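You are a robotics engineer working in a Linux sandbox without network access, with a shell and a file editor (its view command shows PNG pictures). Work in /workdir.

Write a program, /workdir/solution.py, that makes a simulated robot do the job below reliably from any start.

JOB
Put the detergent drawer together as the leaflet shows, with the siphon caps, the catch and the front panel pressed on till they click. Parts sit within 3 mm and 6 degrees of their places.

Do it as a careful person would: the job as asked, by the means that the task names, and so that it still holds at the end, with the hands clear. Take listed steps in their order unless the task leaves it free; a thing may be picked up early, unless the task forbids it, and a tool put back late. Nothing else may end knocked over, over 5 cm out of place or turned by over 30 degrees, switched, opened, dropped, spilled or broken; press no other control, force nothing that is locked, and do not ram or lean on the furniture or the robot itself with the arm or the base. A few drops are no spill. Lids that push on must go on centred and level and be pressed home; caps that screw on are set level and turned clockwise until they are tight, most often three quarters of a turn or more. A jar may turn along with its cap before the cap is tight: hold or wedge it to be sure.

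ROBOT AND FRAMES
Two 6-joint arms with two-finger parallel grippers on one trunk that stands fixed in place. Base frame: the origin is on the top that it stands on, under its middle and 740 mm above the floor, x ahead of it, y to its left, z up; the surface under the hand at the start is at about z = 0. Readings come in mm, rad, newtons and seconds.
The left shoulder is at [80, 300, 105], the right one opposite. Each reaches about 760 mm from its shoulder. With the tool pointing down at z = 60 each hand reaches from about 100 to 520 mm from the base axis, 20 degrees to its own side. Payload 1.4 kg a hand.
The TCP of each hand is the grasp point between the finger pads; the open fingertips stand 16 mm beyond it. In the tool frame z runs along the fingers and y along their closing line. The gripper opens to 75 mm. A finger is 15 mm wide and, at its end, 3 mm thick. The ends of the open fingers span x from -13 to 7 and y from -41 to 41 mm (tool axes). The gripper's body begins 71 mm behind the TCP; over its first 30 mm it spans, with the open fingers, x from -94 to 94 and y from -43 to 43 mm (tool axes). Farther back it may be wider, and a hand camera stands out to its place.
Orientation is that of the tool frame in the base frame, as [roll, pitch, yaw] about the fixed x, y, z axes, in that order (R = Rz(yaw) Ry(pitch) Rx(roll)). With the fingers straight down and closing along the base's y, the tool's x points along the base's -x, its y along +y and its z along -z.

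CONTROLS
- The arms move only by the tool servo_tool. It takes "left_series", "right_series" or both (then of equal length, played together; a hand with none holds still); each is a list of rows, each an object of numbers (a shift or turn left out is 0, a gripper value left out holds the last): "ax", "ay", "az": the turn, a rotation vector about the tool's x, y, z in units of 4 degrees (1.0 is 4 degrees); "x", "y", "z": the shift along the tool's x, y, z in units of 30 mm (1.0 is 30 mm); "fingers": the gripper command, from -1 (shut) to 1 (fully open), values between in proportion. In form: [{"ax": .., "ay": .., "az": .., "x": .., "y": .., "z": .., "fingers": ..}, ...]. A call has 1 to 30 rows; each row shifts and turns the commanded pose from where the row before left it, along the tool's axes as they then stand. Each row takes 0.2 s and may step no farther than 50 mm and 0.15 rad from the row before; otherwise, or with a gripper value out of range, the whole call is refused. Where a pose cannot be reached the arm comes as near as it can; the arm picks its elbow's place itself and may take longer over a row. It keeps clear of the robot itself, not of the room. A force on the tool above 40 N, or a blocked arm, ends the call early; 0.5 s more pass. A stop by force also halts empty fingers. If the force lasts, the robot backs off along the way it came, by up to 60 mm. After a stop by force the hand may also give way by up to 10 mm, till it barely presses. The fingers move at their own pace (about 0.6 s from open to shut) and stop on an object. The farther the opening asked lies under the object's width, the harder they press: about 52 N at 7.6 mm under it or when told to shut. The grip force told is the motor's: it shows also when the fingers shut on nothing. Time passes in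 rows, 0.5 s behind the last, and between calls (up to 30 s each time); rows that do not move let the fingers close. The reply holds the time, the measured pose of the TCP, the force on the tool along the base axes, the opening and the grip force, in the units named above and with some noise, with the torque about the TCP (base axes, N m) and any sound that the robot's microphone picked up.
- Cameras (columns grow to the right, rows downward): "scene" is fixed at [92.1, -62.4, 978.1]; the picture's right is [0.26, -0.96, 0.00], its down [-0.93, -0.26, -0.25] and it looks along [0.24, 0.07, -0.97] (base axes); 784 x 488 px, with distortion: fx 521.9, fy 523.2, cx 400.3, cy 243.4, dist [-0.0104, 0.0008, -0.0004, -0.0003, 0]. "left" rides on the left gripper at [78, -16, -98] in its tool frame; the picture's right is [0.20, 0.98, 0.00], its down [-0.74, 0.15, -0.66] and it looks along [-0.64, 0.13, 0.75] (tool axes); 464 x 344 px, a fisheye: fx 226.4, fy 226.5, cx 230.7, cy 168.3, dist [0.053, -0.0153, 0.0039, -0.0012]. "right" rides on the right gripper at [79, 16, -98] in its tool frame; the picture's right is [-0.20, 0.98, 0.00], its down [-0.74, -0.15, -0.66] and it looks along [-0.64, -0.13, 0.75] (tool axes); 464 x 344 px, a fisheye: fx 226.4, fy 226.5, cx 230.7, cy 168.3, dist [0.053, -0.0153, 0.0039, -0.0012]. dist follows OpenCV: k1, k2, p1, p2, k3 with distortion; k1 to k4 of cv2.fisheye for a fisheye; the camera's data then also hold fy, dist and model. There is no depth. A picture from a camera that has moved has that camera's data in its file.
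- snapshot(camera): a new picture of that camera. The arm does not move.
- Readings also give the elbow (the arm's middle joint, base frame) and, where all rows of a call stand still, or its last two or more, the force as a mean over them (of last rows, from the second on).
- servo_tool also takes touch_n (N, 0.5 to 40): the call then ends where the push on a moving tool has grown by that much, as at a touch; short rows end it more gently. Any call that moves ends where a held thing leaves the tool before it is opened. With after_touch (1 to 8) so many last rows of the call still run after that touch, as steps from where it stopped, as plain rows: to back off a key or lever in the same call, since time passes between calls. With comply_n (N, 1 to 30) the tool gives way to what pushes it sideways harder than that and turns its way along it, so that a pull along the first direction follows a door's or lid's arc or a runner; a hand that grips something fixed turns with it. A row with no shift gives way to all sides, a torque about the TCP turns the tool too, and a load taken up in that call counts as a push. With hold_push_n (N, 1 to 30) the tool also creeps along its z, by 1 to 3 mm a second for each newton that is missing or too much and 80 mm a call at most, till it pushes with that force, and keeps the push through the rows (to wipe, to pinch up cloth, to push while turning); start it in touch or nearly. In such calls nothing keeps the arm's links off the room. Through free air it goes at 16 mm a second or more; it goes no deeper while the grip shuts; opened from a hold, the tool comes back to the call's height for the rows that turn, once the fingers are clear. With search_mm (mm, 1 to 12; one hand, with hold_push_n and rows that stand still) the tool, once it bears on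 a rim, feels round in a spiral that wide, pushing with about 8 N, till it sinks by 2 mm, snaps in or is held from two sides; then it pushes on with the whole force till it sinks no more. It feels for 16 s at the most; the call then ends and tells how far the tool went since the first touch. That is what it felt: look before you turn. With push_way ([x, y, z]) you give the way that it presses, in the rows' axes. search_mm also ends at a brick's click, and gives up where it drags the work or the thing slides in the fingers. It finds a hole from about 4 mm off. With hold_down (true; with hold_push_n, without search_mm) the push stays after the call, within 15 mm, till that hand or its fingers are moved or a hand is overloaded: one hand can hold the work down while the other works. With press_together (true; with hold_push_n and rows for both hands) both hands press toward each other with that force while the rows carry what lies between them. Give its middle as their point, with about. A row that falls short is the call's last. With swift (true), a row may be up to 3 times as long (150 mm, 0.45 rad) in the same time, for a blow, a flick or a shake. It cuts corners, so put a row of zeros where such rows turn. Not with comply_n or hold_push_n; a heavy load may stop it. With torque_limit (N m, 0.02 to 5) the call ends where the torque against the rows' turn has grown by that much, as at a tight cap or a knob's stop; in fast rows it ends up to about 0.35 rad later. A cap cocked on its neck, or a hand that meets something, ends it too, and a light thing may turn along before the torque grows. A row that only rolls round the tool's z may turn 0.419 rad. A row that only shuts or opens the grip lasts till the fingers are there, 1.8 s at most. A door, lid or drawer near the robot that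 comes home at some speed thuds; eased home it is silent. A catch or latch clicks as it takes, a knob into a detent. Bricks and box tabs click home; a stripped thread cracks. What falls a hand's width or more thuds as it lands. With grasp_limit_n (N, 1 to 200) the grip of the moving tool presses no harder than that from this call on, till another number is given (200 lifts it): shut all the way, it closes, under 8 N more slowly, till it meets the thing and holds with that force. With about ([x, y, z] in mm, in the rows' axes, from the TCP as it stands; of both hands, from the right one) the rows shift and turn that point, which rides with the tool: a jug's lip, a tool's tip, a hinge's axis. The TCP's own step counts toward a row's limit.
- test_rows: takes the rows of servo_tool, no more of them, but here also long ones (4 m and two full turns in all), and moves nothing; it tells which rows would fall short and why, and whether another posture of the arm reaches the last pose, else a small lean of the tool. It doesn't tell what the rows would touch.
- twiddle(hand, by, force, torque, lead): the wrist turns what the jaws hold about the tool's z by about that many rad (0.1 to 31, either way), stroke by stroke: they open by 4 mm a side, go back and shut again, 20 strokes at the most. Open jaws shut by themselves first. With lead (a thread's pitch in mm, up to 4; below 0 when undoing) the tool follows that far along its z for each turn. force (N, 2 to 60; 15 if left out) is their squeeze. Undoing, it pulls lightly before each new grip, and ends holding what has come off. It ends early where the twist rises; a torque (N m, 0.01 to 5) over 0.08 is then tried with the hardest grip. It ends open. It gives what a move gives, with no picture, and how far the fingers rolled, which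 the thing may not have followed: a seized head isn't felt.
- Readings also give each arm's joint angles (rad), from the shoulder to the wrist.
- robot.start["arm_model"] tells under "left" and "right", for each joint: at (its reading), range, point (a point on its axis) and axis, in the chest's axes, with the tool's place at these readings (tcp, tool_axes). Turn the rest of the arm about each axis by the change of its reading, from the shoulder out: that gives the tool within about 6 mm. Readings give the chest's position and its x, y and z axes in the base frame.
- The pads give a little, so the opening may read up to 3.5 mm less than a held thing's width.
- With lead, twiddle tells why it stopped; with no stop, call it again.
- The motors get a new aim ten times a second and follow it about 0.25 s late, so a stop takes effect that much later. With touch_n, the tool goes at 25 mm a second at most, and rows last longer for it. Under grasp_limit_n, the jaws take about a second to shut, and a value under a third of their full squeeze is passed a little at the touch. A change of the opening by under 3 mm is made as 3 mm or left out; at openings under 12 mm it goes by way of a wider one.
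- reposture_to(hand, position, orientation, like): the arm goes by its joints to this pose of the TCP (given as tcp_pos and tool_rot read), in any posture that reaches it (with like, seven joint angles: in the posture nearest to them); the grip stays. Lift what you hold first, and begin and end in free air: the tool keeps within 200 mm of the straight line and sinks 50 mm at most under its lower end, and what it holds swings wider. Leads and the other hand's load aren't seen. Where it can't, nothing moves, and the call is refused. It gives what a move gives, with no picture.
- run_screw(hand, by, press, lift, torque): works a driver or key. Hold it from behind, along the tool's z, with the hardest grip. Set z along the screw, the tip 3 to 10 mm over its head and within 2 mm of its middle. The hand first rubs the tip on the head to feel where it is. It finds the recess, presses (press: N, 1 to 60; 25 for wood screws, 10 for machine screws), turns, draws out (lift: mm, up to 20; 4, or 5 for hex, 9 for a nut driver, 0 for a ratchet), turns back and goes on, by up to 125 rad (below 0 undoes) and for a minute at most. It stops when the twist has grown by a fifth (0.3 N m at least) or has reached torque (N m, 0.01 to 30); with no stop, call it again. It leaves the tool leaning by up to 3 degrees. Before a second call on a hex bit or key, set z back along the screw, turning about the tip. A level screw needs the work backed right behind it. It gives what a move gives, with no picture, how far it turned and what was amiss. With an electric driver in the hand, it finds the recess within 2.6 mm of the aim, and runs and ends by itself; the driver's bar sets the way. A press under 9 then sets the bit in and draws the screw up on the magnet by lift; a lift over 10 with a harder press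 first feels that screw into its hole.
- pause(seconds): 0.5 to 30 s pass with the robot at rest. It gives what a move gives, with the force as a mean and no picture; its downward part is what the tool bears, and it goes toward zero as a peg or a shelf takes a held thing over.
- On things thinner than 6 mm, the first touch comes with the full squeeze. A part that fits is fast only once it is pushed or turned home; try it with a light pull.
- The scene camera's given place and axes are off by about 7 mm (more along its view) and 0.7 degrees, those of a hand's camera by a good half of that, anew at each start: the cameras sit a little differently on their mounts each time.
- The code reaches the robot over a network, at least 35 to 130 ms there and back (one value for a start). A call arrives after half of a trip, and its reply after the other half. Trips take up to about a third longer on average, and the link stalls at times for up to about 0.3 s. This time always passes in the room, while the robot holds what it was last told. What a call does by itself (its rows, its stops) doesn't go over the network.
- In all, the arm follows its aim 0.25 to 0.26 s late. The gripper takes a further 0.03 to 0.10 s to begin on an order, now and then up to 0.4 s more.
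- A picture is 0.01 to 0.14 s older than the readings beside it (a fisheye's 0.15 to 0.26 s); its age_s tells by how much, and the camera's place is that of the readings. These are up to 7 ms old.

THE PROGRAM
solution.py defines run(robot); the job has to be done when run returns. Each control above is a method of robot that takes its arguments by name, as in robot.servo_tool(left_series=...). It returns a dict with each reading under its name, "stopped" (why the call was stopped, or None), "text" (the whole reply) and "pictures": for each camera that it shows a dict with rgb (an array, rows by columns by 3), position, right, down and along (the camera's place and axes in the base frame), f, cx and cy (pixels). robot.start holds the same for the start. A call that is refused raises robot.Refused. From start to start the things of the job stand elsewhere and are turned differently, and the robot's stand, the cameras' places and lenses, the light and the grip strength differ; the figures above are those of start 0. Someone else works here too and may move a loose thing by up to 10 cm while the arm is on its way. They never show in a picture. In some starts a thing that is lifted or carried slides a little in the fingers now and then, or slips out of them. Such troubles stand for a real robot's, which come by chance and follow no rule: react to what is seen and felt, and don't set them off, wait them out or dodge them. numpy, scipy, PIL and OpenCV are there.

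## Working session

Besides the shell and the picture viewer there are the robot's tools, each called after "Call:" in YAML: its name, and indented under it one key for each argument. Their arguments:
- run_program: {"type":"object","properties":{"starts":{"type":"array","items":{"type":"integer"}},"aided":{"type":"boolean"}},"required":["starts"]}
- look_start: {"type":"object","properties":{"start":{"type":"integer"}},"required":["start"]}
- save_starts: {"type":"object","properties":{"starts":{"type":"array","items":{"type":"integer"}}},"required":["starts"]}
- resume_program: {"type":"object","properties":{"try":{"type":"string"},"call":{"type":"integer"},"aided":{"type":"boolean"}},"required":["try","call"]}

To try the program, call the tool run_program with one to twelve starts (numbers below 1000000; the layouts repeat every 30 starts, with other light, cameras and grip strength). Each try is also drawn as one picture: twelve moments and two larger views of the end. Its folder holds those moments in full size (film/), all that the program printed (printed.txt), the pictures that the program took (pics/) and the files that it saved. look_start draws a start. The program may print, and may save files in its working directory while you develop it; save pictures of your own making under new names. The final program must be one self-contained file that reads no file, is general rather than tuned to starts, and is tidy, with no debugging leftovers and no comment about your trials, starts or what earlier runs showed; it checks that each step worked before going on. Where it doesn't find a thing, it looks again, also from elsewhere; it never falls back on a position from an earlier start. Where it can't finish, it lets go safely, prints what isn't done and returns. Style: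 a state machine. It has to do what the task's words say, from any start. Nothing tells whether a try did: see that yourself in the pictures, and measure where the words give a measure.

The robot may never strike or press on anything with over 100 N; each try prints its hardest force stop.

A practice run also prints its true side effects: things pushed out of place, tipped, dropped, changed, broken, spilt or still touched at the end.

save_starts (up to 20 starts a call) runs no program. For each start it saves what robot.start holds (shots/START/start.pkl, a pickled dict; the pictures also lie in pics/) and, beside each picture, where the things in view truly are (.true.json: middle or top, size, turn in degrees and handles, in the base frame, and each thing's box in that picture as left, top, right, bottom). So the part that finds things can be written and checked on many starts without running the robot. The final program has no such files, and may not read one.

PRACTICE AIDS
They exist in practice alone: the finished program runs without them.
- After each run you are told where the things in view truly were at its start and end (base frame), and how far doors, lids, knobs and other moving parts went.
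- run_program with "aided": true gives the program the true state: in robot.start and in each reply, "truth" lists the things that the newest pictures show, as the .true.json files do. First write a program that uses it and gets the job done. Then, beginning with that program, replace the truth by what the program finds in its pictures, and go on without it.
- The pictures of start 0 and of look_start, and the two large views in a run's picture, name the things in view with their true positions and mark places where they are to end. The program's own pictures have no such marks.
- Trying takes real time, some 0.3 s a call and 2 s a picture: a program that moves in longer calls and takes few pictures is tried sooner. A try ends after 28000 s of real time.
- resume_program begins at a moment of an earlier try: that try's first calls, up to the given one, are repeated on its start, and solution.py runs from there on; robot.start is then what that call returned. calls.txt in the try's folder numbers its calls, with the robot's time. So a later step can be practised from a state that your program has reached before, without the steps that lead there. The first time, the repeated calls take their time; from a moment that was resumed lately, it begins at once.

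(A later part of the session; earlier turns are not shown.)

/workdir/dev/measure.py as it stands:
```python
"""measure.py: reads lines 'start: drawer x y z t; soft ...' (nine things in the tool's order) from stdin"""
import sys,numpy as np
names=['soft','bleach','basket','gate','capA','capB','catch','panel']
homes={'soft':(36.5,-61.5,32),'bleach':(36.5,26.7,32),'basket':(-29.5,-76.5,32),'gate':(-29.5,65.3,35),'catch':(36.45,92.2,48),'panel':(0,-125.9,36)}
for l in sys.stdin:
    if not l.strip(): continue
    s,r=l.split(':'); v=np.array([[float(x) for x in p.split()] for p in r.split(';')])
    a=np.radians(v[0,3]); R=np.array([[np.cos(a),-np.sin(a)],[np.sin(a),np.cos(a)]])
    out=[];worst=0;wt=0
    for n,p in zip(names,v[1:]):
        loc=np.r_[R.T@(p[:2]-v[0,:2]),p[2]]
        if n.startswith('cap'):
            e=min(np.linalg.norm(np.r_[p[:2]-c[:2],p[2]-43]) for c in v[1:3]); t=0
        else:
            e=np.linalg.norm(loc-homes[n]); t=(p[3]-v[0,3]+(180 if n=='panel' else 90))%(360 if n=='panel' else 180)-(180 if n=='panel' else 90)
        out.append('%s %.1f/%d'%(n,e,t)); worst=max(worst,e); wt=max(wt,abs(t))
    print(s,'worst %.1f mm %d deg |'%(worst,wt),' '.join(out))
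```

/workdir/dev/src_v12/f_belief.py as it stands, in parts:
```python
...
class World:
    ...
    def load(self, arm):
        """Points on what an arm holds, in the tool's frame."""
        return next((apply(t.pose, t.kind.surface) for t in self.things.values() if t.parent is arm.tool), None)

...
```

View /workdir/view/b.png

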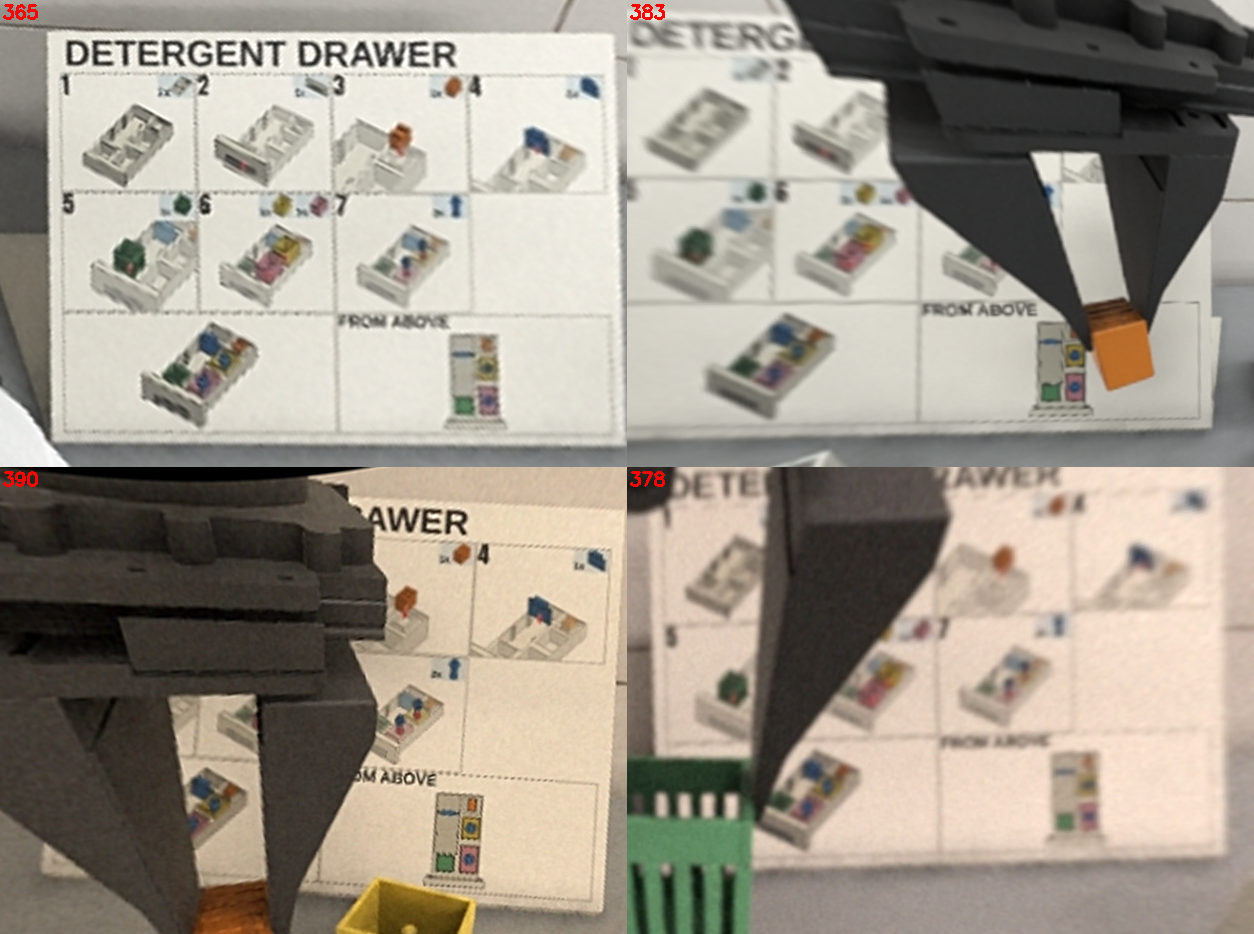

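View /workdir/view/c.png

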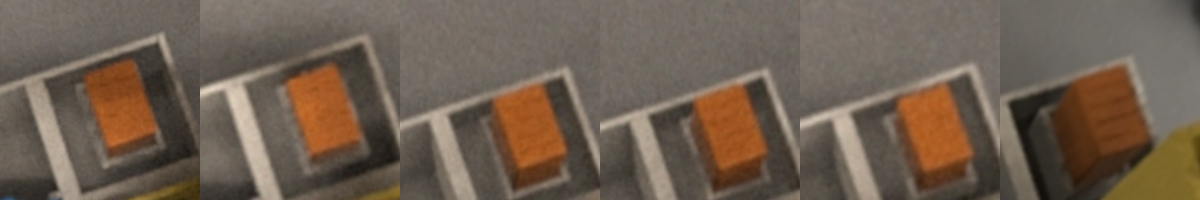

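Call:
run_program:
  starts: [369,370,371,372,373,374,375,376,377,379,381,382]

```text
start 369: the program ran to its end; ended at 632 s after 359 calls; force stops 0; side effects: none; picture: runs/061_start369/film.png
truly, at the start (base frame, mm): detergent drawer middle [315.0, -23.0, 23.0], turned -91.0 degrees; softener cup middle [516.0, 41.0, 28.0], turned -145.0 degrees; bleach cup middle [373.0, 253.0, 28.0], turned -85.0 degrees; tablet basket middle [149.0, 182.0, 28.0], turned -45.0 degrees; liquid gate middle [398.0, -310.0, 37.0], turned -90.0 degrees; siphon cap middle [194.0, -182.0, 34.0], turned -96.0 degrees; siphon cap middle [352.0, -228.0, 34.0], turned -67.0 degrees; release catch middle [263.0, -130.0, 14.0], turned -70.0 degrees; drawer front panel middle [362.0, 145.0, 15.0], turned 170.0 degrees; detergent drawer leaflet middle [707.0, 22.0, 133.0], turned -90.0 degrees
truly, at the end (base frame, mm): detergent drawer middle [319.0, -20.0, 23.0], turned -91.0 degrees; softener cup middle [258.0, -56.0, 32.0], turned -91.0 degrees; bleach cup middle [345.0, -57.0, 32.0], turned -91.0 degrees; tablet basket middle [244.0, 11.0, 32.0], turned 89.0 degrees; liquid gate middle [384.0, 8.0, 35.0], turned 89.0 degrees; siphon cap middle [258.0, -56.0, 43.0], turned -81.0 degrees; siphon cap middle [345.0, -57.0, 43.0], turned -53.0 degrees; release catch middle [411.0, -58.0, 48.0], turned -91.0 degrees; drawer front panel middle [194.0, -18.0, 36.0], turned -91.0 degrees

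start 370: the program ran to its end; ended at 793 s after 444 calls; force stops 0; side effects: none; picture: runs/061_start370/film.png
truly, at the start (base frame, mm): detergent drawer middle [266.0, 41.0, 23.0], turned -83.0 degrees; softener cup middle [329.0, -123.0, 28.0], turned 47.0 degrees; bleach cup middle [496.0, 89.0, 28.0], turned -63.0 degrees; tablet basket middle [434.0, 263.0, 28.0], turned 104.0 degrees; liquid gate middle [398.0, -310.0, 37.0], turned -90.0 degrees; siphon cap middle [217.0, -228.0, 34.0], turned -112.0 degrees; siphon cap middle [438.0, -221.0, 14.0], turned -134.0 degrees; release catch middle [452.0, -52.0, 10.0], turned 35.0 degrees; drawer front panel middle [298.0, 280.0, 36.0], turned -67.0 degrees; detergent drawer leaflet middle [669.0, -64.0, 133.0], turned -85.0 degrees
truly, at the end (base frame, mm): detergent drawer middle [260.0, 31.0, 23.0], turned -82.0 degrees; softener cup middle [204.0, -14.0, 32.0], turned -82.0 degrees; bleach cup middle [291.0, -1.0, 32.0], turned -82.0 degrees; tablet basket middle [180.0, 51.0, 32.0], turned 98.0 degrees; liquid gate middle [321.0, 70.0, 35.0], turned 98.0 degrees; siphon cap middle [204.0, -14.0, 43.0], turned -58.0 degrees; siphon cap middle [291.0, -1.0, 43.0], turned 5.0 degrees; release catch middle [357.0, 8.0, 48.0], turned -83.0 degrees; drawer front panel middle [136.0, 14.0, 36.0], turned -82.0 degrees
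halted: right arm: it fell short

start 371: the program ran to its end; ended at 824 s after 450 calls; force stops 0; side effects: none; picture: runs/061_start371/film.png
truly, at the start (base frame, mm): detergent drawer middle [362.0, 6.0, 23.0], turned -88.0 degrees; softener cup middle [535.0, -203.0, 28.0], turned 155.0 degrees; bleach cup middle [509.0, 238.0, 28.0], turned -153.0 degrees; tablet basket middle [416.0, 146.0, 28.0], turned -27.0 degrees; liquid gate middle [398.0, -310.0, 37.0], turned -90.0 degrees; siphon cap middle [315.0, -287.0, 34.0], turned -127.0 degrees; siphon cap middle [487.0, -109.0, 34.0], turned -95.0 degrees; release catch middle [432.0, -162.0, 14.0], turned -83.0 degrees; drawer front panel middle [266.0, 251.0, 15.0], turned 64.0 degrees; detergent drawer leaflet middle [700.0, 22.0, 133.0], turned -89.0 degrees
truly, at the end (base frame, mm): detergent drawer middle [367.0, 5.0, 23.0], turned -89.0 degrees; softener cup middle [306.0, -33.0, 32.0], turned 92.0 degrees; bleach cup middle [394.0, -31.0, 32.0], turned -88.0 degrees; tablet basket middle [290.0, 32.0, 32.0], turned -88.0 degrees; liquid gate middle [431.0, 36.0, 35.0], turned -89.0 degrees; siphon cap middle [306.0, -33.0, 43.0], turned -94.0 degrees; siphon cap middle [394.0, -31.0, 43.0], turned 145.0 degrees; release catch middle [460.0, -29.0, 48.0], turned -89.0 degrees; drawer front panel middle [242.0, 2.0, 36.0], turned -89.0 degrees

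start 372: the program ran to its end; ended at 1143 s after 585 calls; force stops 1, the hardest at 40 N; side effects: none; picture: runs/061_start372/film.png
truly, at the start (base frame, mm): detergent drawer middle [316.0, 167.0, 23.0], turned -88.0 degrees; softener cup middle [228.0, -3.0, 28.0], turned -44.0 degrees; bleach cup middle [503.0, 45.0, 28.0], turned 7.0 degrees; tablet basket middle [452.0, 392.0, 28.0], turned -100.0 degrees; liquid gate middle [398.0, -110.0, 37.0], turned -90.0 degrees; siphon cap middle [350.0, -18.0, 34.0], turned -122.0 degrees; siphon cap middle [422.0, -15.0, 14.0], turned -80.0 degrees; release catch middle [320.0, 51.0, 10.0], turned 165.0 degrees; drawer front panel middle [207.0, 377.0, 15.0], turned -42.0 degrees; detergent drawer leaflet middle [689.0, 178.0, 133.0], turned -86.0 degrees
truly, at the end (base frame, mm): detergent drawer middle [322.0, 167.0, 23.0], turned -89.0 degrees; softener cup middle [261.0, 129.0, 32.0], turned -89.0 degrees; bleach cup middle [350.0, 132.0, 32.0], turned 92.0 degrees; tablet basket middle [245.0, 195.0, 32.0], turned 91.0 degrees; liquid gate middle [386.0, 198.0, 35.0], turned -88.0 degrees; siphon cap middle [350.0, 132.0, 43.0], turned -118.0 degrees; siphon cap middle [261.0, 129.0, 43.0], turned -31.0 degrees; release catch middle [415.0, 133.0, 48.0], turned 92.0 degrees; drawer front panel middle [197.0, 164.0, 36.0], turned -89.0 degrees
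halted: left arm: stopped in row 6 (left hand): the held thing left the tool; the commanded pose is now the measured one
halted: left arm: stopped in row 14 (left hand): the force on the tool passed its limit at 40 N (the readings are from after the stop); the commanded pose is now the measured one

start 373: the program ran to its end; ended at 857 s after 439 calls; force stops 0; side effects: none; picture: runs/061_start373/film.png
truly, at the start (base frame, mm): detergent drawer middle [375.0, -26.0, 23.0], turned 83.0 degrees; softener cup middle [566.0, -292.0, 28.0], turned -127.0 degrees; bleach cup middle [384.0, 314.0, 28.0], turned -145.0 degrees; tablet basket middle [104.0, 98.0, 28.0], turned 94.0 degrees; liquid gate middle [398.0, -310.0, 37.0], turned -90.0 degrees; siphon cap middle [172.0, -248.0, 14.0], turned -101.0 degrees; siphon cap middle [489.0, -183.0, 34.0], turned -125.0 degrees; release catch middle [411.0, -154.0, 10.0], turned 55.0 degrees; drawer front panel middle [304.0, 112.0, 15.0], turned -5.0 degrees; detergent drawer leaflet middle [670.0, 112.0, 133.0], turned -86.0 degrees
truly, at the end (base frame, mm): detergent drawer middle [369.0, -26.0, 23.0], turned 84.0 degrees; softener cup middle [433.0, 3.0, 32.0], turned -96.0 degrees; bleach cup middle [346.0, 13.0, 32.0], turned -96.0 degrees; tablet basket middle [442.0, -64.0, 32.0], turned 84.0 degrees; liquid gate middle [301.0, -49.0, 35.0], turned -96.0 degrees; siphon cap middle [346.0, 13.0, 43.0], turned -123.0 degrees; siphon cap middle [433.0, 3.0, 43.0], turned 122.0 degrees; release catch middle [281.0, 19.0, 48.0], turned 85.0 degrees; drawer front panel middle [494.0, -39.0, 36.0], turned 84.0 degrees
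halted: right arm: stopped in row 6 (right hand): the held thing left the tool; the commanded pose is now the measured one
halted: right arm: stopped in row 8 (right hand): the held thing left the tool; the commanded pose is now the measured one

start 374: the program ran to its end; ended at 719 s after 354 calls; force stops 0; side effects: none; picture: runs/061_start374/film.png
truly, at the start (base frame, mm): detergent drawer middle [392.0, 6.0, 23.0], turned -79.0 degrees; softener cup middle [172.0, -202.0, 28.0], turned 9.0 degrees; bleach cup middle [559.0, 273.0, 28.0], turned 63.0 degrees; tablet basket middle [381.0, 256.0, 28.0], turned -45.0 degrees; liquid gate middle [398.0, -310.0, 37.0], turned -90.0 degrees; siphon cap middle [271.0, -220.0, 34.0], turned -105.0 degrees; siphon cap middle [523.0, -171.0, 14.0], turned 3.0 degrees; release catch middle [369.0, -124.0, 10.0], turned -30.0 degrees; drawer front panel middle [196.0, 237.0, 36.0], turned -99.0 degrees; detergent drawer leaflet middle [690.0, 3.0, 133.0], turned -89.0 degrees
truly, at the end (base frame, mm): detergent drawer middle [399.0, 3.0, 23.0], turned -79.0 degrees; softener cup middle [346.0, -44.0, 32.0], turned -79.0 degrees; bleach cup middle [431.0, -27.0, 32.0], turned 101.0 degrees; tablet basket middle [318.0, 17.0, 32.0], turned 101.0 degrees; liquid gate middle [457.0, 44.0, 35.0], turned -79.0 degrees; siphon cap middle [346.0, -44.0, 43.0], turned -48.0 degrees; siphon cap middle [431.0, -27.0, 43.0], turned -75.0 degrees; release catch middle [496.0, -15.0, 48.0], turned -79.0 degrees; drawer front panel middle [276.0, -22.0, 36.0], turned -79.0 degrees

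start 375: the program ran to its end; ended at 793 s after 421 calls; force stops 0; side effects: none; picture: runs/061_start375/film.png
truly, at the start (base frame, mm): detergent drawer middle [315.0, 155.0, 23.0], turned -97.0 degrees; softener cup middle [496.0, -23.0, 28.0], turned -2.0 degrees; bleach cup middle [497.0, 451.0, 28.0], turned -88.0 degrees; tablet basket middle [355.0, 288.0, 28.0], turned -93.0 degrees; liquid gate middle [398.0, -160.0, 37.0], turned -90.0 degrees; siphon cap middle [341.0, -147.0, 34.0], turned -86.0 degrees; siphon cap middle [416.0, -34.0, 14.0], turned 149.0 degrees; release catch middle [487.0, 168.0, 10.0], turned 64.0 degrees; drawer front panel middle [315.0, 368.0, 15.0], turned 170.0 degrees; detergent drawer leaflet middle [677.0, 172.0, 133.0], turned -97.0 degrees
truly, at the end (base frame, mm): detergent drawer middle [321.0, 157.0, 23.0], turned -97.0 degrees; softener cup middle [256.0, 129.0, 32.0], turned 83.0 degrees; bleach cup middle [344.0, 117.0, 32.0], turned 83.0 degrees; tablet basket middle [249.0, 195.0, 32.0], turned 83.0 degrees; liquid gate middle [390.0, 178.0, 35.0], turned -97.0 degrees; siphon cap middle [344.0, 117.0, 43.0], turned -179.0 degrees; siphon cap middle [256.0, 129.0, 43.0], turned 144.0 degrees; release catch middle [408.0, 109.0, 48.0], turned 82.0 degrees; drawer front panel middle [197.0, 173.0, 36.0], turned -97.0 degrees

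start 376: the program ran to its end; ended at 847 s after 458 calls; force stops 0; side effects: none; picture: runs/061_start376/film.png
truly, at the start (base frame, mm): detergent drawer middle [360.0, 192.0, 23.0], turned -94.0 degrees; softener cup middle [504.0, -45.0, 28.0], turned 70.0 degrees; bleach cup middle [399.0, 514.0, 28.0], turned -162.0 degrees; tablet basket middle [418.0, 390.0, 28.0], turned -91.0 degrees; liquid gate middle [348.0, -110.0, 37.0], turned -90.0 degrees; siphon cap middle [286.0, -73.0, 14.0], turned -39.0 degrees; siphon cap middle [477.0, 24.0, 34.0], turned -102.0 degrees; release catch middle [408.0, -6.0, 10.0], turned 112.0 degrees; drawer front panel middle [238.0, 435.0, 15.0], turned 74.0 degrees; detergent drawer leaflet middle [621.0, 253.0, 133.0], turned -90.0 degrees
truly, at the end (base frame, mm): detergent drawer middle [363.0, 193.0, 23.0], turned -93.0 degrees; softener cup middle [301.0, 159.0, 32.0], turned 87.0 degrees; bleach cup middle [388.0, 155.0, 32.0], turned 87.0 degrees; tablet basket middle [288.0, 225.0, 32.0], turned 87.0 degrees; liquid gate middle [429.0, 219.0, 35.0], turned -93.0 degrees; siphon cap middle [388.0, 155.0, 43.0], turned -155.0 degrees; siphon cap middle [301.0, 159.0, 43.0], turned 143.0 degrees; release catch middle [453.0, 152.0, 48.0], turned 88.0 degrees; drawer front panel middle [238.0, 199.0, 36.0], turned -93.0 degrees

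start 377: the program ran to its end; ended at 681 s after 381 calls; force stops 0; side effects: none; picture: runs/061_start377/film.png
truly, at the start (base frame, mm): detergent drawer middle [227.0, 69.0, 23.0], turned -115.0 degrees; softener cup middle [217.0, -124.0, 28.0], turned 18.0 degrees; bleach cup middle [453.0, 237.0, 28.0], turned -106.0 degrees; tablet basket middle [358.0, 301.0, 28.0], turned -81.0 degrees; liquid gate middle [298.0, -260.0, 37.0], turned -90.0 degrees; siphon cap middle [109.0, -98.0, 14.0], turned 104.0 degrees; siphon cap middle [333.0, -146.0, 34.0], turned -79.0 degrees; release catch middle [284.0, -102.0, 14.0], turned -94.0 degrees; drawer front panel middle [222.0, 325.0, 36.0], turned -98.0 degrees; detergent drawer leaflet middle [534.0, -86.0, 133.0], turned -96.0 degrees
truly, at the end (base frame, mm): detergent drawer middle [232.0, 65.0, 23.0], turned -115.0 degrees; softener cup middle [161.0, 57.0, 32.0], turned 65.0 degrees; bleach cup middle [240.0, 21.0, 32.0], turned 65.0 degrees; tablet basket middle [175.0, 123.0, 32.0], turned -114.0 degrees; liquid gate middle [304.0, 64.0, 35.0], turned -115.0 degrees; siphon cap middle [161.0, 57.0, 43.0], turned -26.0 degrees; siphon cap middle [240.0, 21.0, 43.0], turned -59.0 degrees; release catch middle [300.0, -7.0, 48.0], turned 66.0 degrees; drawer front panel middle [118.0, 117.0, 36.0], turned -115.0 degrees

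start 379: the program ran to its end; ended at 614 s after 329 calls; force stops 0; side effects: none; picture: runs/061_start379/film.png
truly, at the start (base frame, mm): detergent drawer middle [361.0, 28.0, 23.0], turned -101.0 degrees; softener cup middle [221.0, -270.0, 28.0], turned -147.0 degrees; bleach cup middle [524.0, 202.0, 28.0], turned -137.0 degrees; tablet basket middle [372.0, 207.0, 28.0], turned -60.0 degrees; liquid gate middle [398.0, -310.0, 37.0], turned -90.0 degrees; siphon cap middle [162.0, -173.0, 34.0], turned -97.0 degrees; siphon cap middle [463.0, -230.0, 14.0], turned 94.0 degrees; release catch middle [333.0, -152.0, 14.0], turned -123.0 degrees; drawer front panel middle [219.0, 224.0, 36.0], turned -77.0 degrees; detergent drawer leaflet middle [702.0, 2.0, 133.0], turned -91.0 degrees
truly, at the end (base frame, mm): detergent drawer middle [367.0, 33.0, 23.0], turned -103.0 degrees; softener cup middle [298.0, 11.0, 32.0], turned 77.0 degrees; bleach cup middle [385.0, -8.0, 32.0], turned -102.0 degrees; tablet basket middle [299.0, 80.0, 32.0], turned -103.0 degrees; liquid gate middle [438.0, 48.0, 35.0], turned 77.0 degrees; siphon cap middle [298.0, 11.0, 43.0], turned -122.0 degrees; siphon cap middle [385.0, -8.0, 43.0], turned -74.0 degrees; release catch middle [449.0, -23.0, 48.0], turned -103.0 degrees; drawer front panel middle [245.0, 61.0, 36.0], turned -103.0 degrees

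start 381: the program ran to its end; ended at 797 s after 436 calls; force stops 0; side effects: none; picture: runs/061_start381/film.png
truly, at the start (base frame, mm): detergent drawer middle [326.0, -11.0, 23.0], turned -94.0 degrees; softener cup middle [183.0, -337.0, 28.0], turned 96.0 degrees; bleach cup middle [552.0, -164.0, 28.0], turned -77.0 degrees; tablet basket middle [511.0, 28.0, 28.0], turned -163.0 degrees; liquid gate middle [398.0, -310.0, 37.0], turned -90.0 degrees; siphon cap middle [302.0, -204.0, 14.0], turned 86.0 degrees; siphon cap middle [462.0, -214.0, 34.0], turned -64.0 degrees; release catch middle [355.0, -129.0, 10.0], turned -147.0 degrees; drawer front panel middle [276.0, 206.0, 15.0], turned -90.0 degrees; detergent drawer leaflet middle [710.0, 9.0, 133.0], turned -88.0 degrees
truly, at the end (base frame, mm): detergent drawer middle [331.0, -15.0, 23.0], turned -94.0 degrees; softener cup middle [267.0, -47.0, 32.0], turned -94.0 degrees; bleach cup middle [355.0, -54.0, 32.0], turned -94.0 degrees; tablet basket middle [257.0, 20.0, 32.0], turned -94.0 degrees; liquid gate middle [399.0, 10.0, 35.0], turned 86.0 degrees; siphon cap middle [267.0, -47.0, 43.0], turned -88.0 degrees; siphon cap middle [355.0, -54.0, 43.0], turned -22.0 degrees; release catch middle [420.0, -58.0, 48.0], turned -94.0 degrees; drawer front panel middle [206.0, -6.0, 36.0], turned -94.0 degrees

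start 382: the program ran to its end; ended at 794 s after 415 calls; force stops 0; side effects: none; picture: runs/061_start382/film.png
truly, at the start (base frame, mm): detergent drawer middle [298.0, 53.0, 23.0], turned -116.0 degrees; softener cup middle [218.0, -147.0, 28.0], turned -1.0 degrees; bleach cup middle [273.0, 287.0, 28.0], turned -96.0 degrees; tablet basket middle [291.0, 452.0, 28.0], turned -161.0 degrees; liquid gate middle [398.0, -260.0, 37.0], turned -90.0 degrees; siphon cap middle [326.0, -212.0, 14.0], turned -49.0 degrees; siphon cap middle [438.0, -152.0, 34.0], turned -86.0 degrees; release catch middle [303.0, -134.0, 10.0], turned 40.0 degrees; drawer front panel middle [369.0, 271.0, 36.0], turned -107.0 degrees; detergent drawer leaflet middle [605.0, 75.0, 133.0], turned -95.0 degrees
truly, at the end (base frame, mm): detergent drawer middle [303.0, 53.0, 23.0], turned -115.0 degrees; softener cup middle [233.0, 47.0, 32.0], turned 65.0 degrees; bleach cup middle [311.0, 9.0, 32.0], turned 65.0 degrees; tablet basket middle [247.0, 113.0, 32.0], turned 64.0 degrees; liquid gate middle [375.0, 52.0, 35.0], turned -115.0 degrees; siphon cap middle [311.0, 9.0, 43.0], turned -56.0 degrees; siphon cap middle [233.0, 47.0, 43.0], turned 179.0 degrees; release catch middle [371.0, -19.0, 48.0], turned 65.0 degrees; drawer front panel middle [190.0, 107.0, 36.0], turned -115.0 degrees
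```

```bash
cd /workdir; cmp solution.py dev/final_060.py && echo same; python3 dev/measure.py <<'E' | cut -c1-26 | paste -sd' '
369: 319 -20 23 -91; 258 -56 32 -91; 345 -57 32 -91; 244 11 32 89; 384 8 35 89; 258 -56 43 0; 345 -57 43 0; 411 -58 48 -91; 194 -18 36 -91
370: 260 31 23 -82; 204 -14 32 -82; 291 -1 32 -82; 180 51 32 98; 321 70 35 98; 204 -14 43 0; 291 -1 43 0; 357 8 48 -83; 136 14 36 -82
371: 367 5 23 -89; 306 -33 32 92; 394 -31 32 -88; 290 32 32 -88; 431 36 35 -89; 306 -33 43 0; 394 -31 43 0; 460 -29 48 -89; 242 2 36 -89
372: 322 167 23 -89; 261 129 32 -89; 350 132 32 92; 245 195 32 91; 386 198 35 -88; 350 132 43 0; 261 129 43 0; 415 133 48 92; 197 164 36 -89
373: 369 -26 23 84; 433 3 32 -96; 346 13 32 -96; 442 -64 32 84; 301 -49 35 -96; 346 13 43 0; 433 3 43 0; 281 19 48 85; 494 -39 36 84
374: 399 3 23 -79; 346 -44 32 -79; 431 -27 32 101; 318 17 32 101; 457 44 35 -79; 346 -44 43 0; 431 -27 43 0; 496 -15 48 -79; 276 -22 36 -79
375: 321 157 23 -97; 256 129 32 83; 344 117 32 83; 249 195 32 83; 390 178 35 -97; 344 117 43 0; 256 129 43 0; 408 109 48 82; 197 173 36 -97
376: 363 193 23 -93; 301 159 32 87; 388 155 32 87; 288 225 32 87; 429 219 35 -93; 388 155 43 0; 301 159 43 0; 453 152 48 88; 238 199 36 -93
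377: 232 65 23 -115; 161 57 32 65; 240 21 32 65; 175 123 32 -114; 304 64 35 -115; 161 57 43 0; 240 21 43 0; 300 -7 48 66; 118 117 36 -115
379: 367 33 23 -103; 298 11 32 77; 385 -8 32 -102; 299 80 32 -103; 438 48 35 77; 298 11 43 0; 385 -8 43 0; 449 -23 48 -103; 245 61 36 -103
381: 331 -15 23 -94; 267 -47 32 -94; 355 -54 32 -94; 257 20 32 -94; 399 10 35 86; 267 -47 43 0; 355 -54 43 0; 420 -58 48 -94; 206 -6 36 -94
382: 303 53 23 -115; 233 47 32 65; 311 9 32 65; 247 113 32 64; 375 52 35 -115; 311 9 43 0; 233 47 43 0; 371 -19 48 65; 190 107 36 -115
E
cd dev; python3 catchend.py 061 '369 411 -58; 370 357 8; 371 460 -29; 372 415 133; 373 281 19; 374 496 -15; 375 408 109; 376 453 152; 377 300 -7; 379 449 -23; 381 420 -58; 382 371 -19'; cd ..; ls runs/061_start372/film; grep -v "servo_tool$\|snapshot$" runs/061_start372/calls.txt | head
```

```text
same
369 worst 1.3 mm 0 deg | s 370 worst 1.4 mm 1 deg | s 371 worst 1.2 mm 1 deg | s 372 worst 1.2 mm 1 deg | s 373 worst 1.3 mm 1 deg | s 374 worst 1.4 mm 0 deg | s 375 worst 1.2 mm 1 deg | s 376 worst 1.5 mm 1 deg | s 377 worst 1.2 mm 1 deg | s 379 worst 1.2 mm 1 deg | s 381 worst 0.8 mm 0 deg | s 382 worst 1.6 mm 1 deg | s
00_0s.png
01_39s.png
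02_75s.png
03_113s.png
04_167s.png
05_242s.png
06_385s.png
07_543s.png
08_708s.png
09_833s.png
10_976s.png
11_1143s.png
158 319.6 s reposture_to
181 367.4 s reposture_to
224 477.3 s reposture_to
247 527.6 s reposture_to
318 658.5 s reposture_to
```

View /workdir/view/a.png

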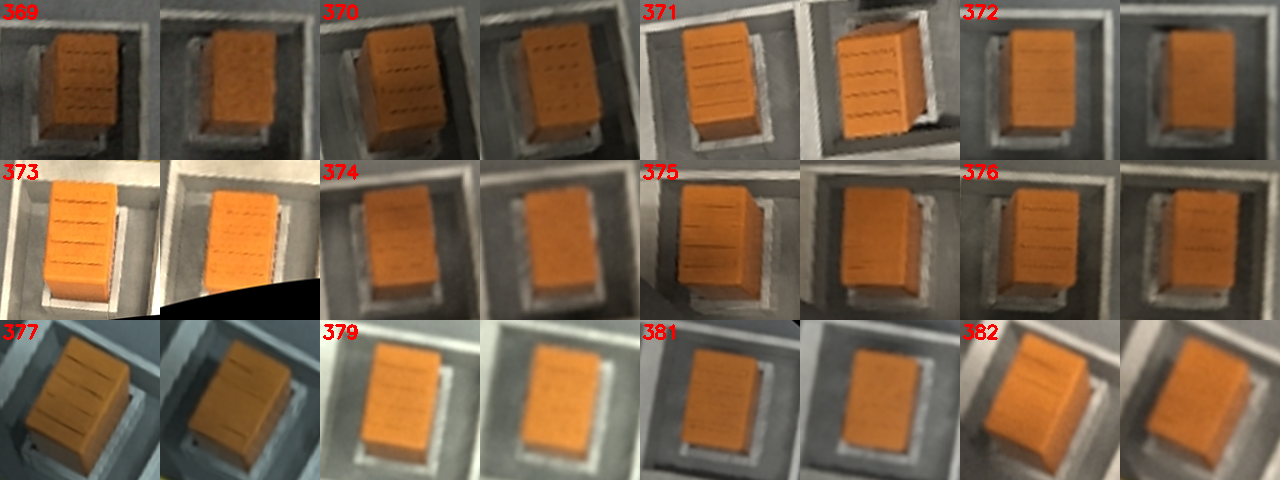

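View /workdir/runs/061_start372/film.png

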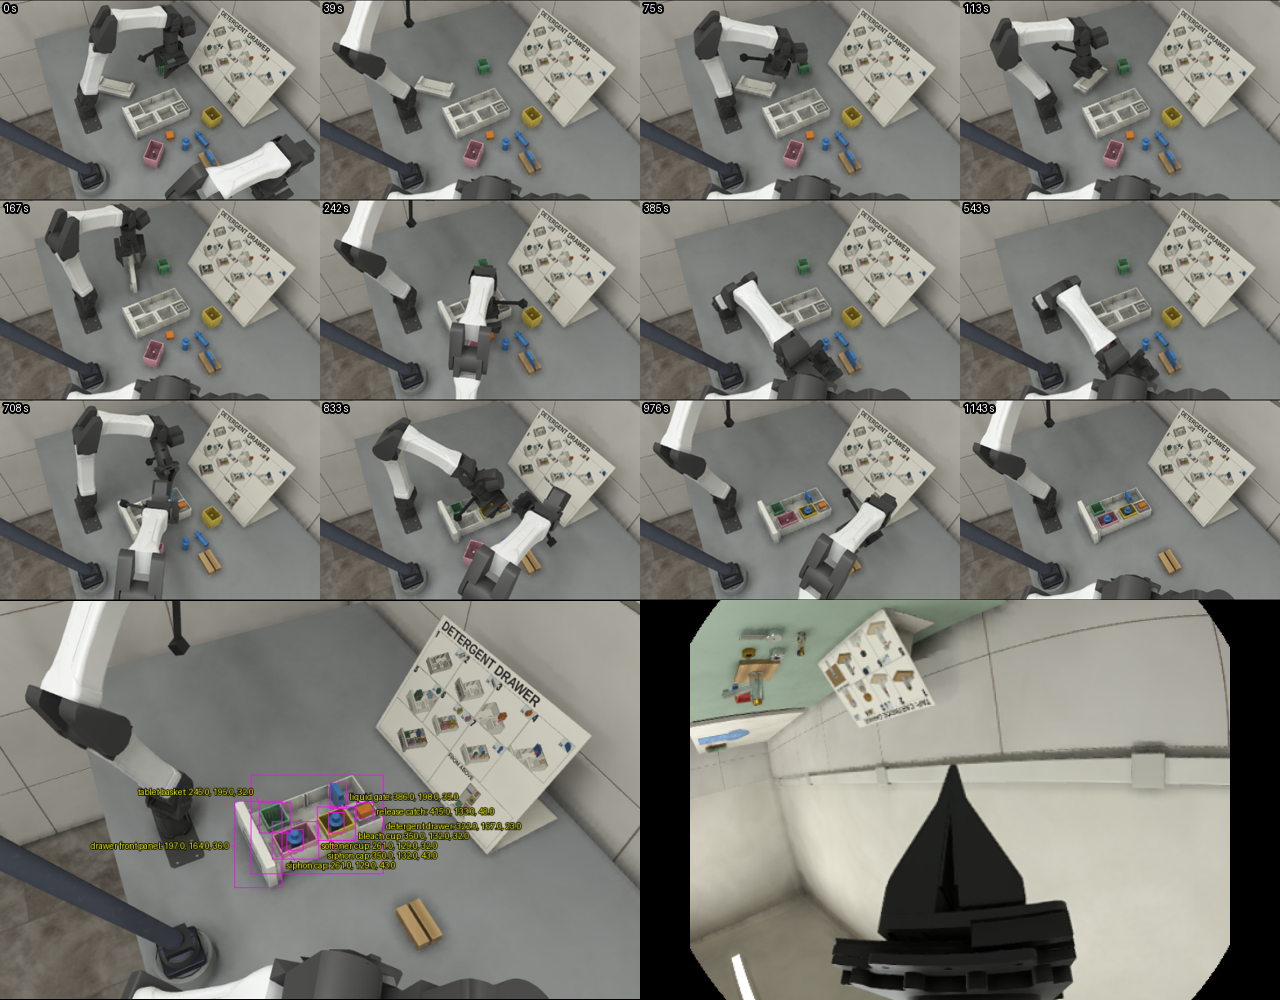

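```bash
cd /workdir; python3 - <<'E'
import glob,json,cv2,numpy as np
js=sorted(glob.glob('runs/061_start372/pics/*.json')); print(len(js), js[:2], list(json.load(open(js[50])).keys()))
calls=[l.split() for l in open('runs/061_start372/calls.txt')]
snaps=[(int(c[0]),float(c[1])) for c in calls if c[3]=='snapshot']; print(len(snaps))
js=[j for j in js if not j.split('/')[-1].startswith('000')]
sel=[(n,t,j) for (n,t),j in zip(snaps,js) if 235<t<640]; print(len(sel))
ims=[]
for n,t,j in sel[::2][:40]:
    im=cv2.imread(j[:-4]+'png'); im=im[::-1,::-1] if 'scene' not in j else im
    im=cv2.resize(im[:260,90:380] if 'scene' not in j else im,(190,170),interpolation=cv2.INTER_AREA); cv2.putText(im,'%d %s'%(n,j.split('_')[-1][0]),(2,14),0,.5,(0,255,255),1); ims.append(im)
ims+=[ims[0]*0]*(-len(ims)%8)
cv2.imwrite('view/a.png',np.vstack([np.hstack(ims[i:i+8]) for i in range(0,len(ims),8)]))
E
```

```text
231 ['runs/061_start372/pics/000_left.json', 'runs/061_start372/pics/000_right.json'] ['position', 'right', 'down', 'along', 'f', 'cx', 'cy', 'fy', 'dist', 'model', 'age_s']
228
75
```

View /workdir/view/a.png

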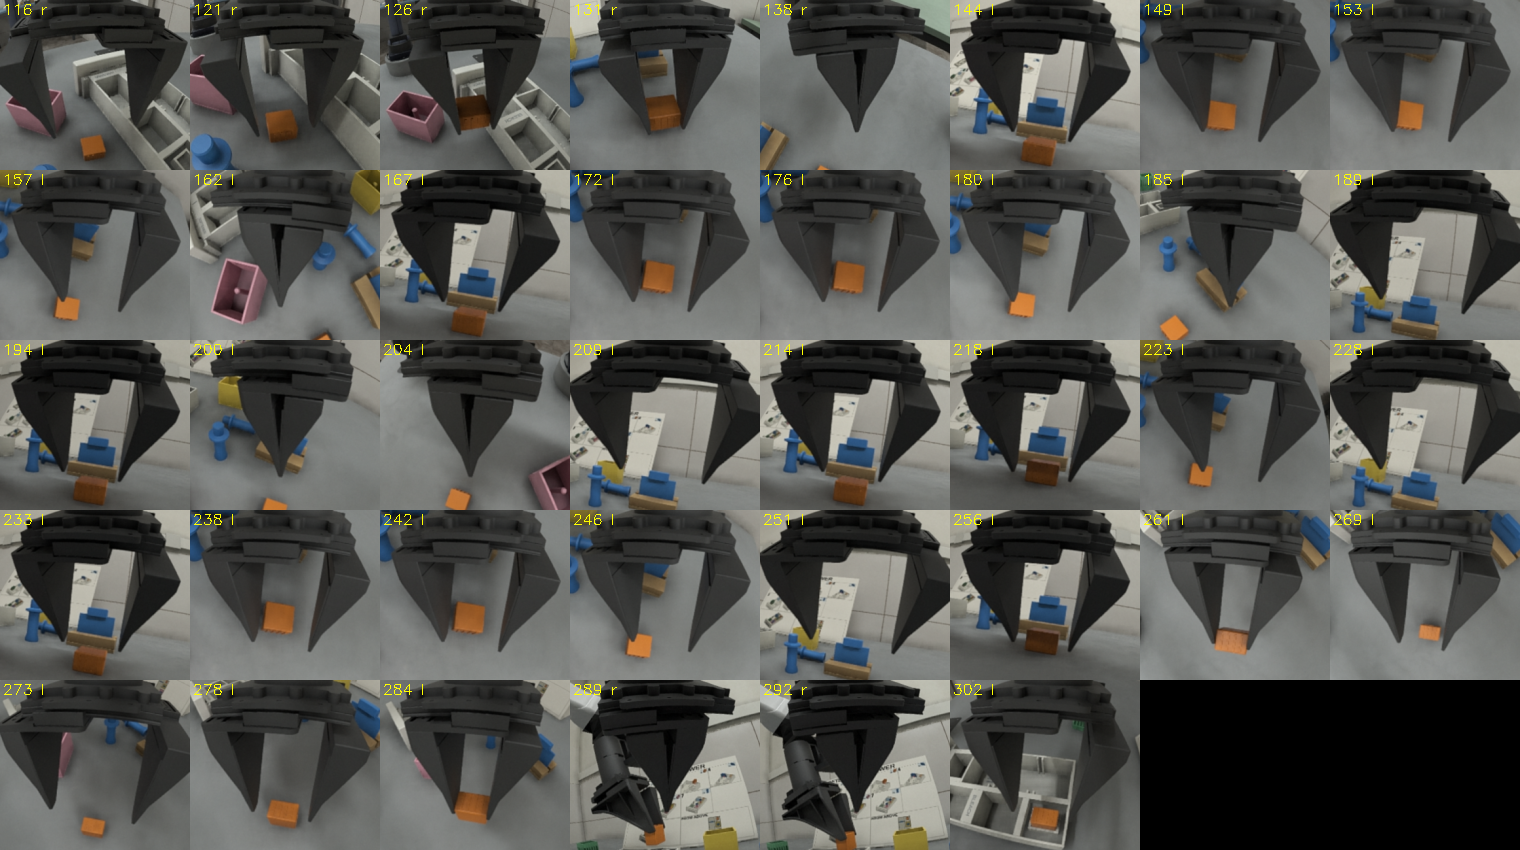

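```bash
cd /workdir; cmp solution.py dev/final_060.py && echo same; wc solution.py; ls; ls src dev
```

```text
same
  2449  15443 124951 solution.py
__pycache__
dev
jobs
log.pkl
ov
pics
runs
shots
solution.py
src
start0
trace.txt
view
dev:
a1.py
a2.py
a3.py
a4.py
a5.py
a6.py
a7.py
bias.py
bias2.py
bias3.py
bias4.py
build.sh
c1.py
cam.py
cands.py
casts.pkl
casts.py
catchcrop.py
catchend.py
crop.py
depths.py
drops.py
dry.py
e1.py
edges.py
f1.py
f2.py
facing.py
facing2.py
facing3.py
fake.py
final_030.py
final_034.py
final_048.py
final_060.py
fing.py
fz.py
fz2.py
fz3.py
g2.py
g3.py
gates.py
glimpse.py
grips.py
guard.py
guard2.py
guard3.py
guard4.py
heldviews.py
hem.py
hookgrips.py
jl.py
kin.py
ld.py
leaf.py
leaf2.py
leaf3.py
lean.py
lib.py
lk.sh
m1.py
mark.py
mark2.py
mark3.py
measure.py
mksurv.py
models.py
mont.py
ov.py
p1.py
p2.py
p3.py
p4.py
p5.py
pn1.py
q1.py
q2.py
q3.py
q4.py
q5.py
rb1.py
rb2.py
replay.py
rests.py
rival.py
rival2.py
rival3.py
rl.py
rw.py
s1.py
scr.py
seq.py
settle.py
sheet.py
shorts.py
smoke.py
snaps.py
src_v1
src_v10
src_v11
src_v12
src_v2
src_v3
src_v4
src_v5
src_v6
src_v7
src_v8
src_v9
st.sh
stress.py
surp.py
surv.py
surveys
t.sh
t1.py
t2.pkl
t2.py
t3.py
t4.py
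t5.py
t6.py
t7.pkl
t7.py
t8.py
thin.py
tr.sh
trace.py
trk.py
truthw.py
v1.py
vis.py
wb.py
weak.py
white.py
x1.py
x2.py
x3.py
x4.py
x5.py
xlib.py
xlib2.py
y1.py
y2.py
y3.py
y4.py
y5.py

src:
a_geom.py
b_arm.py
c_parts.py
d_vision.py
e_motion.py
f_belief.py
g_plan.py
h_job.py
```

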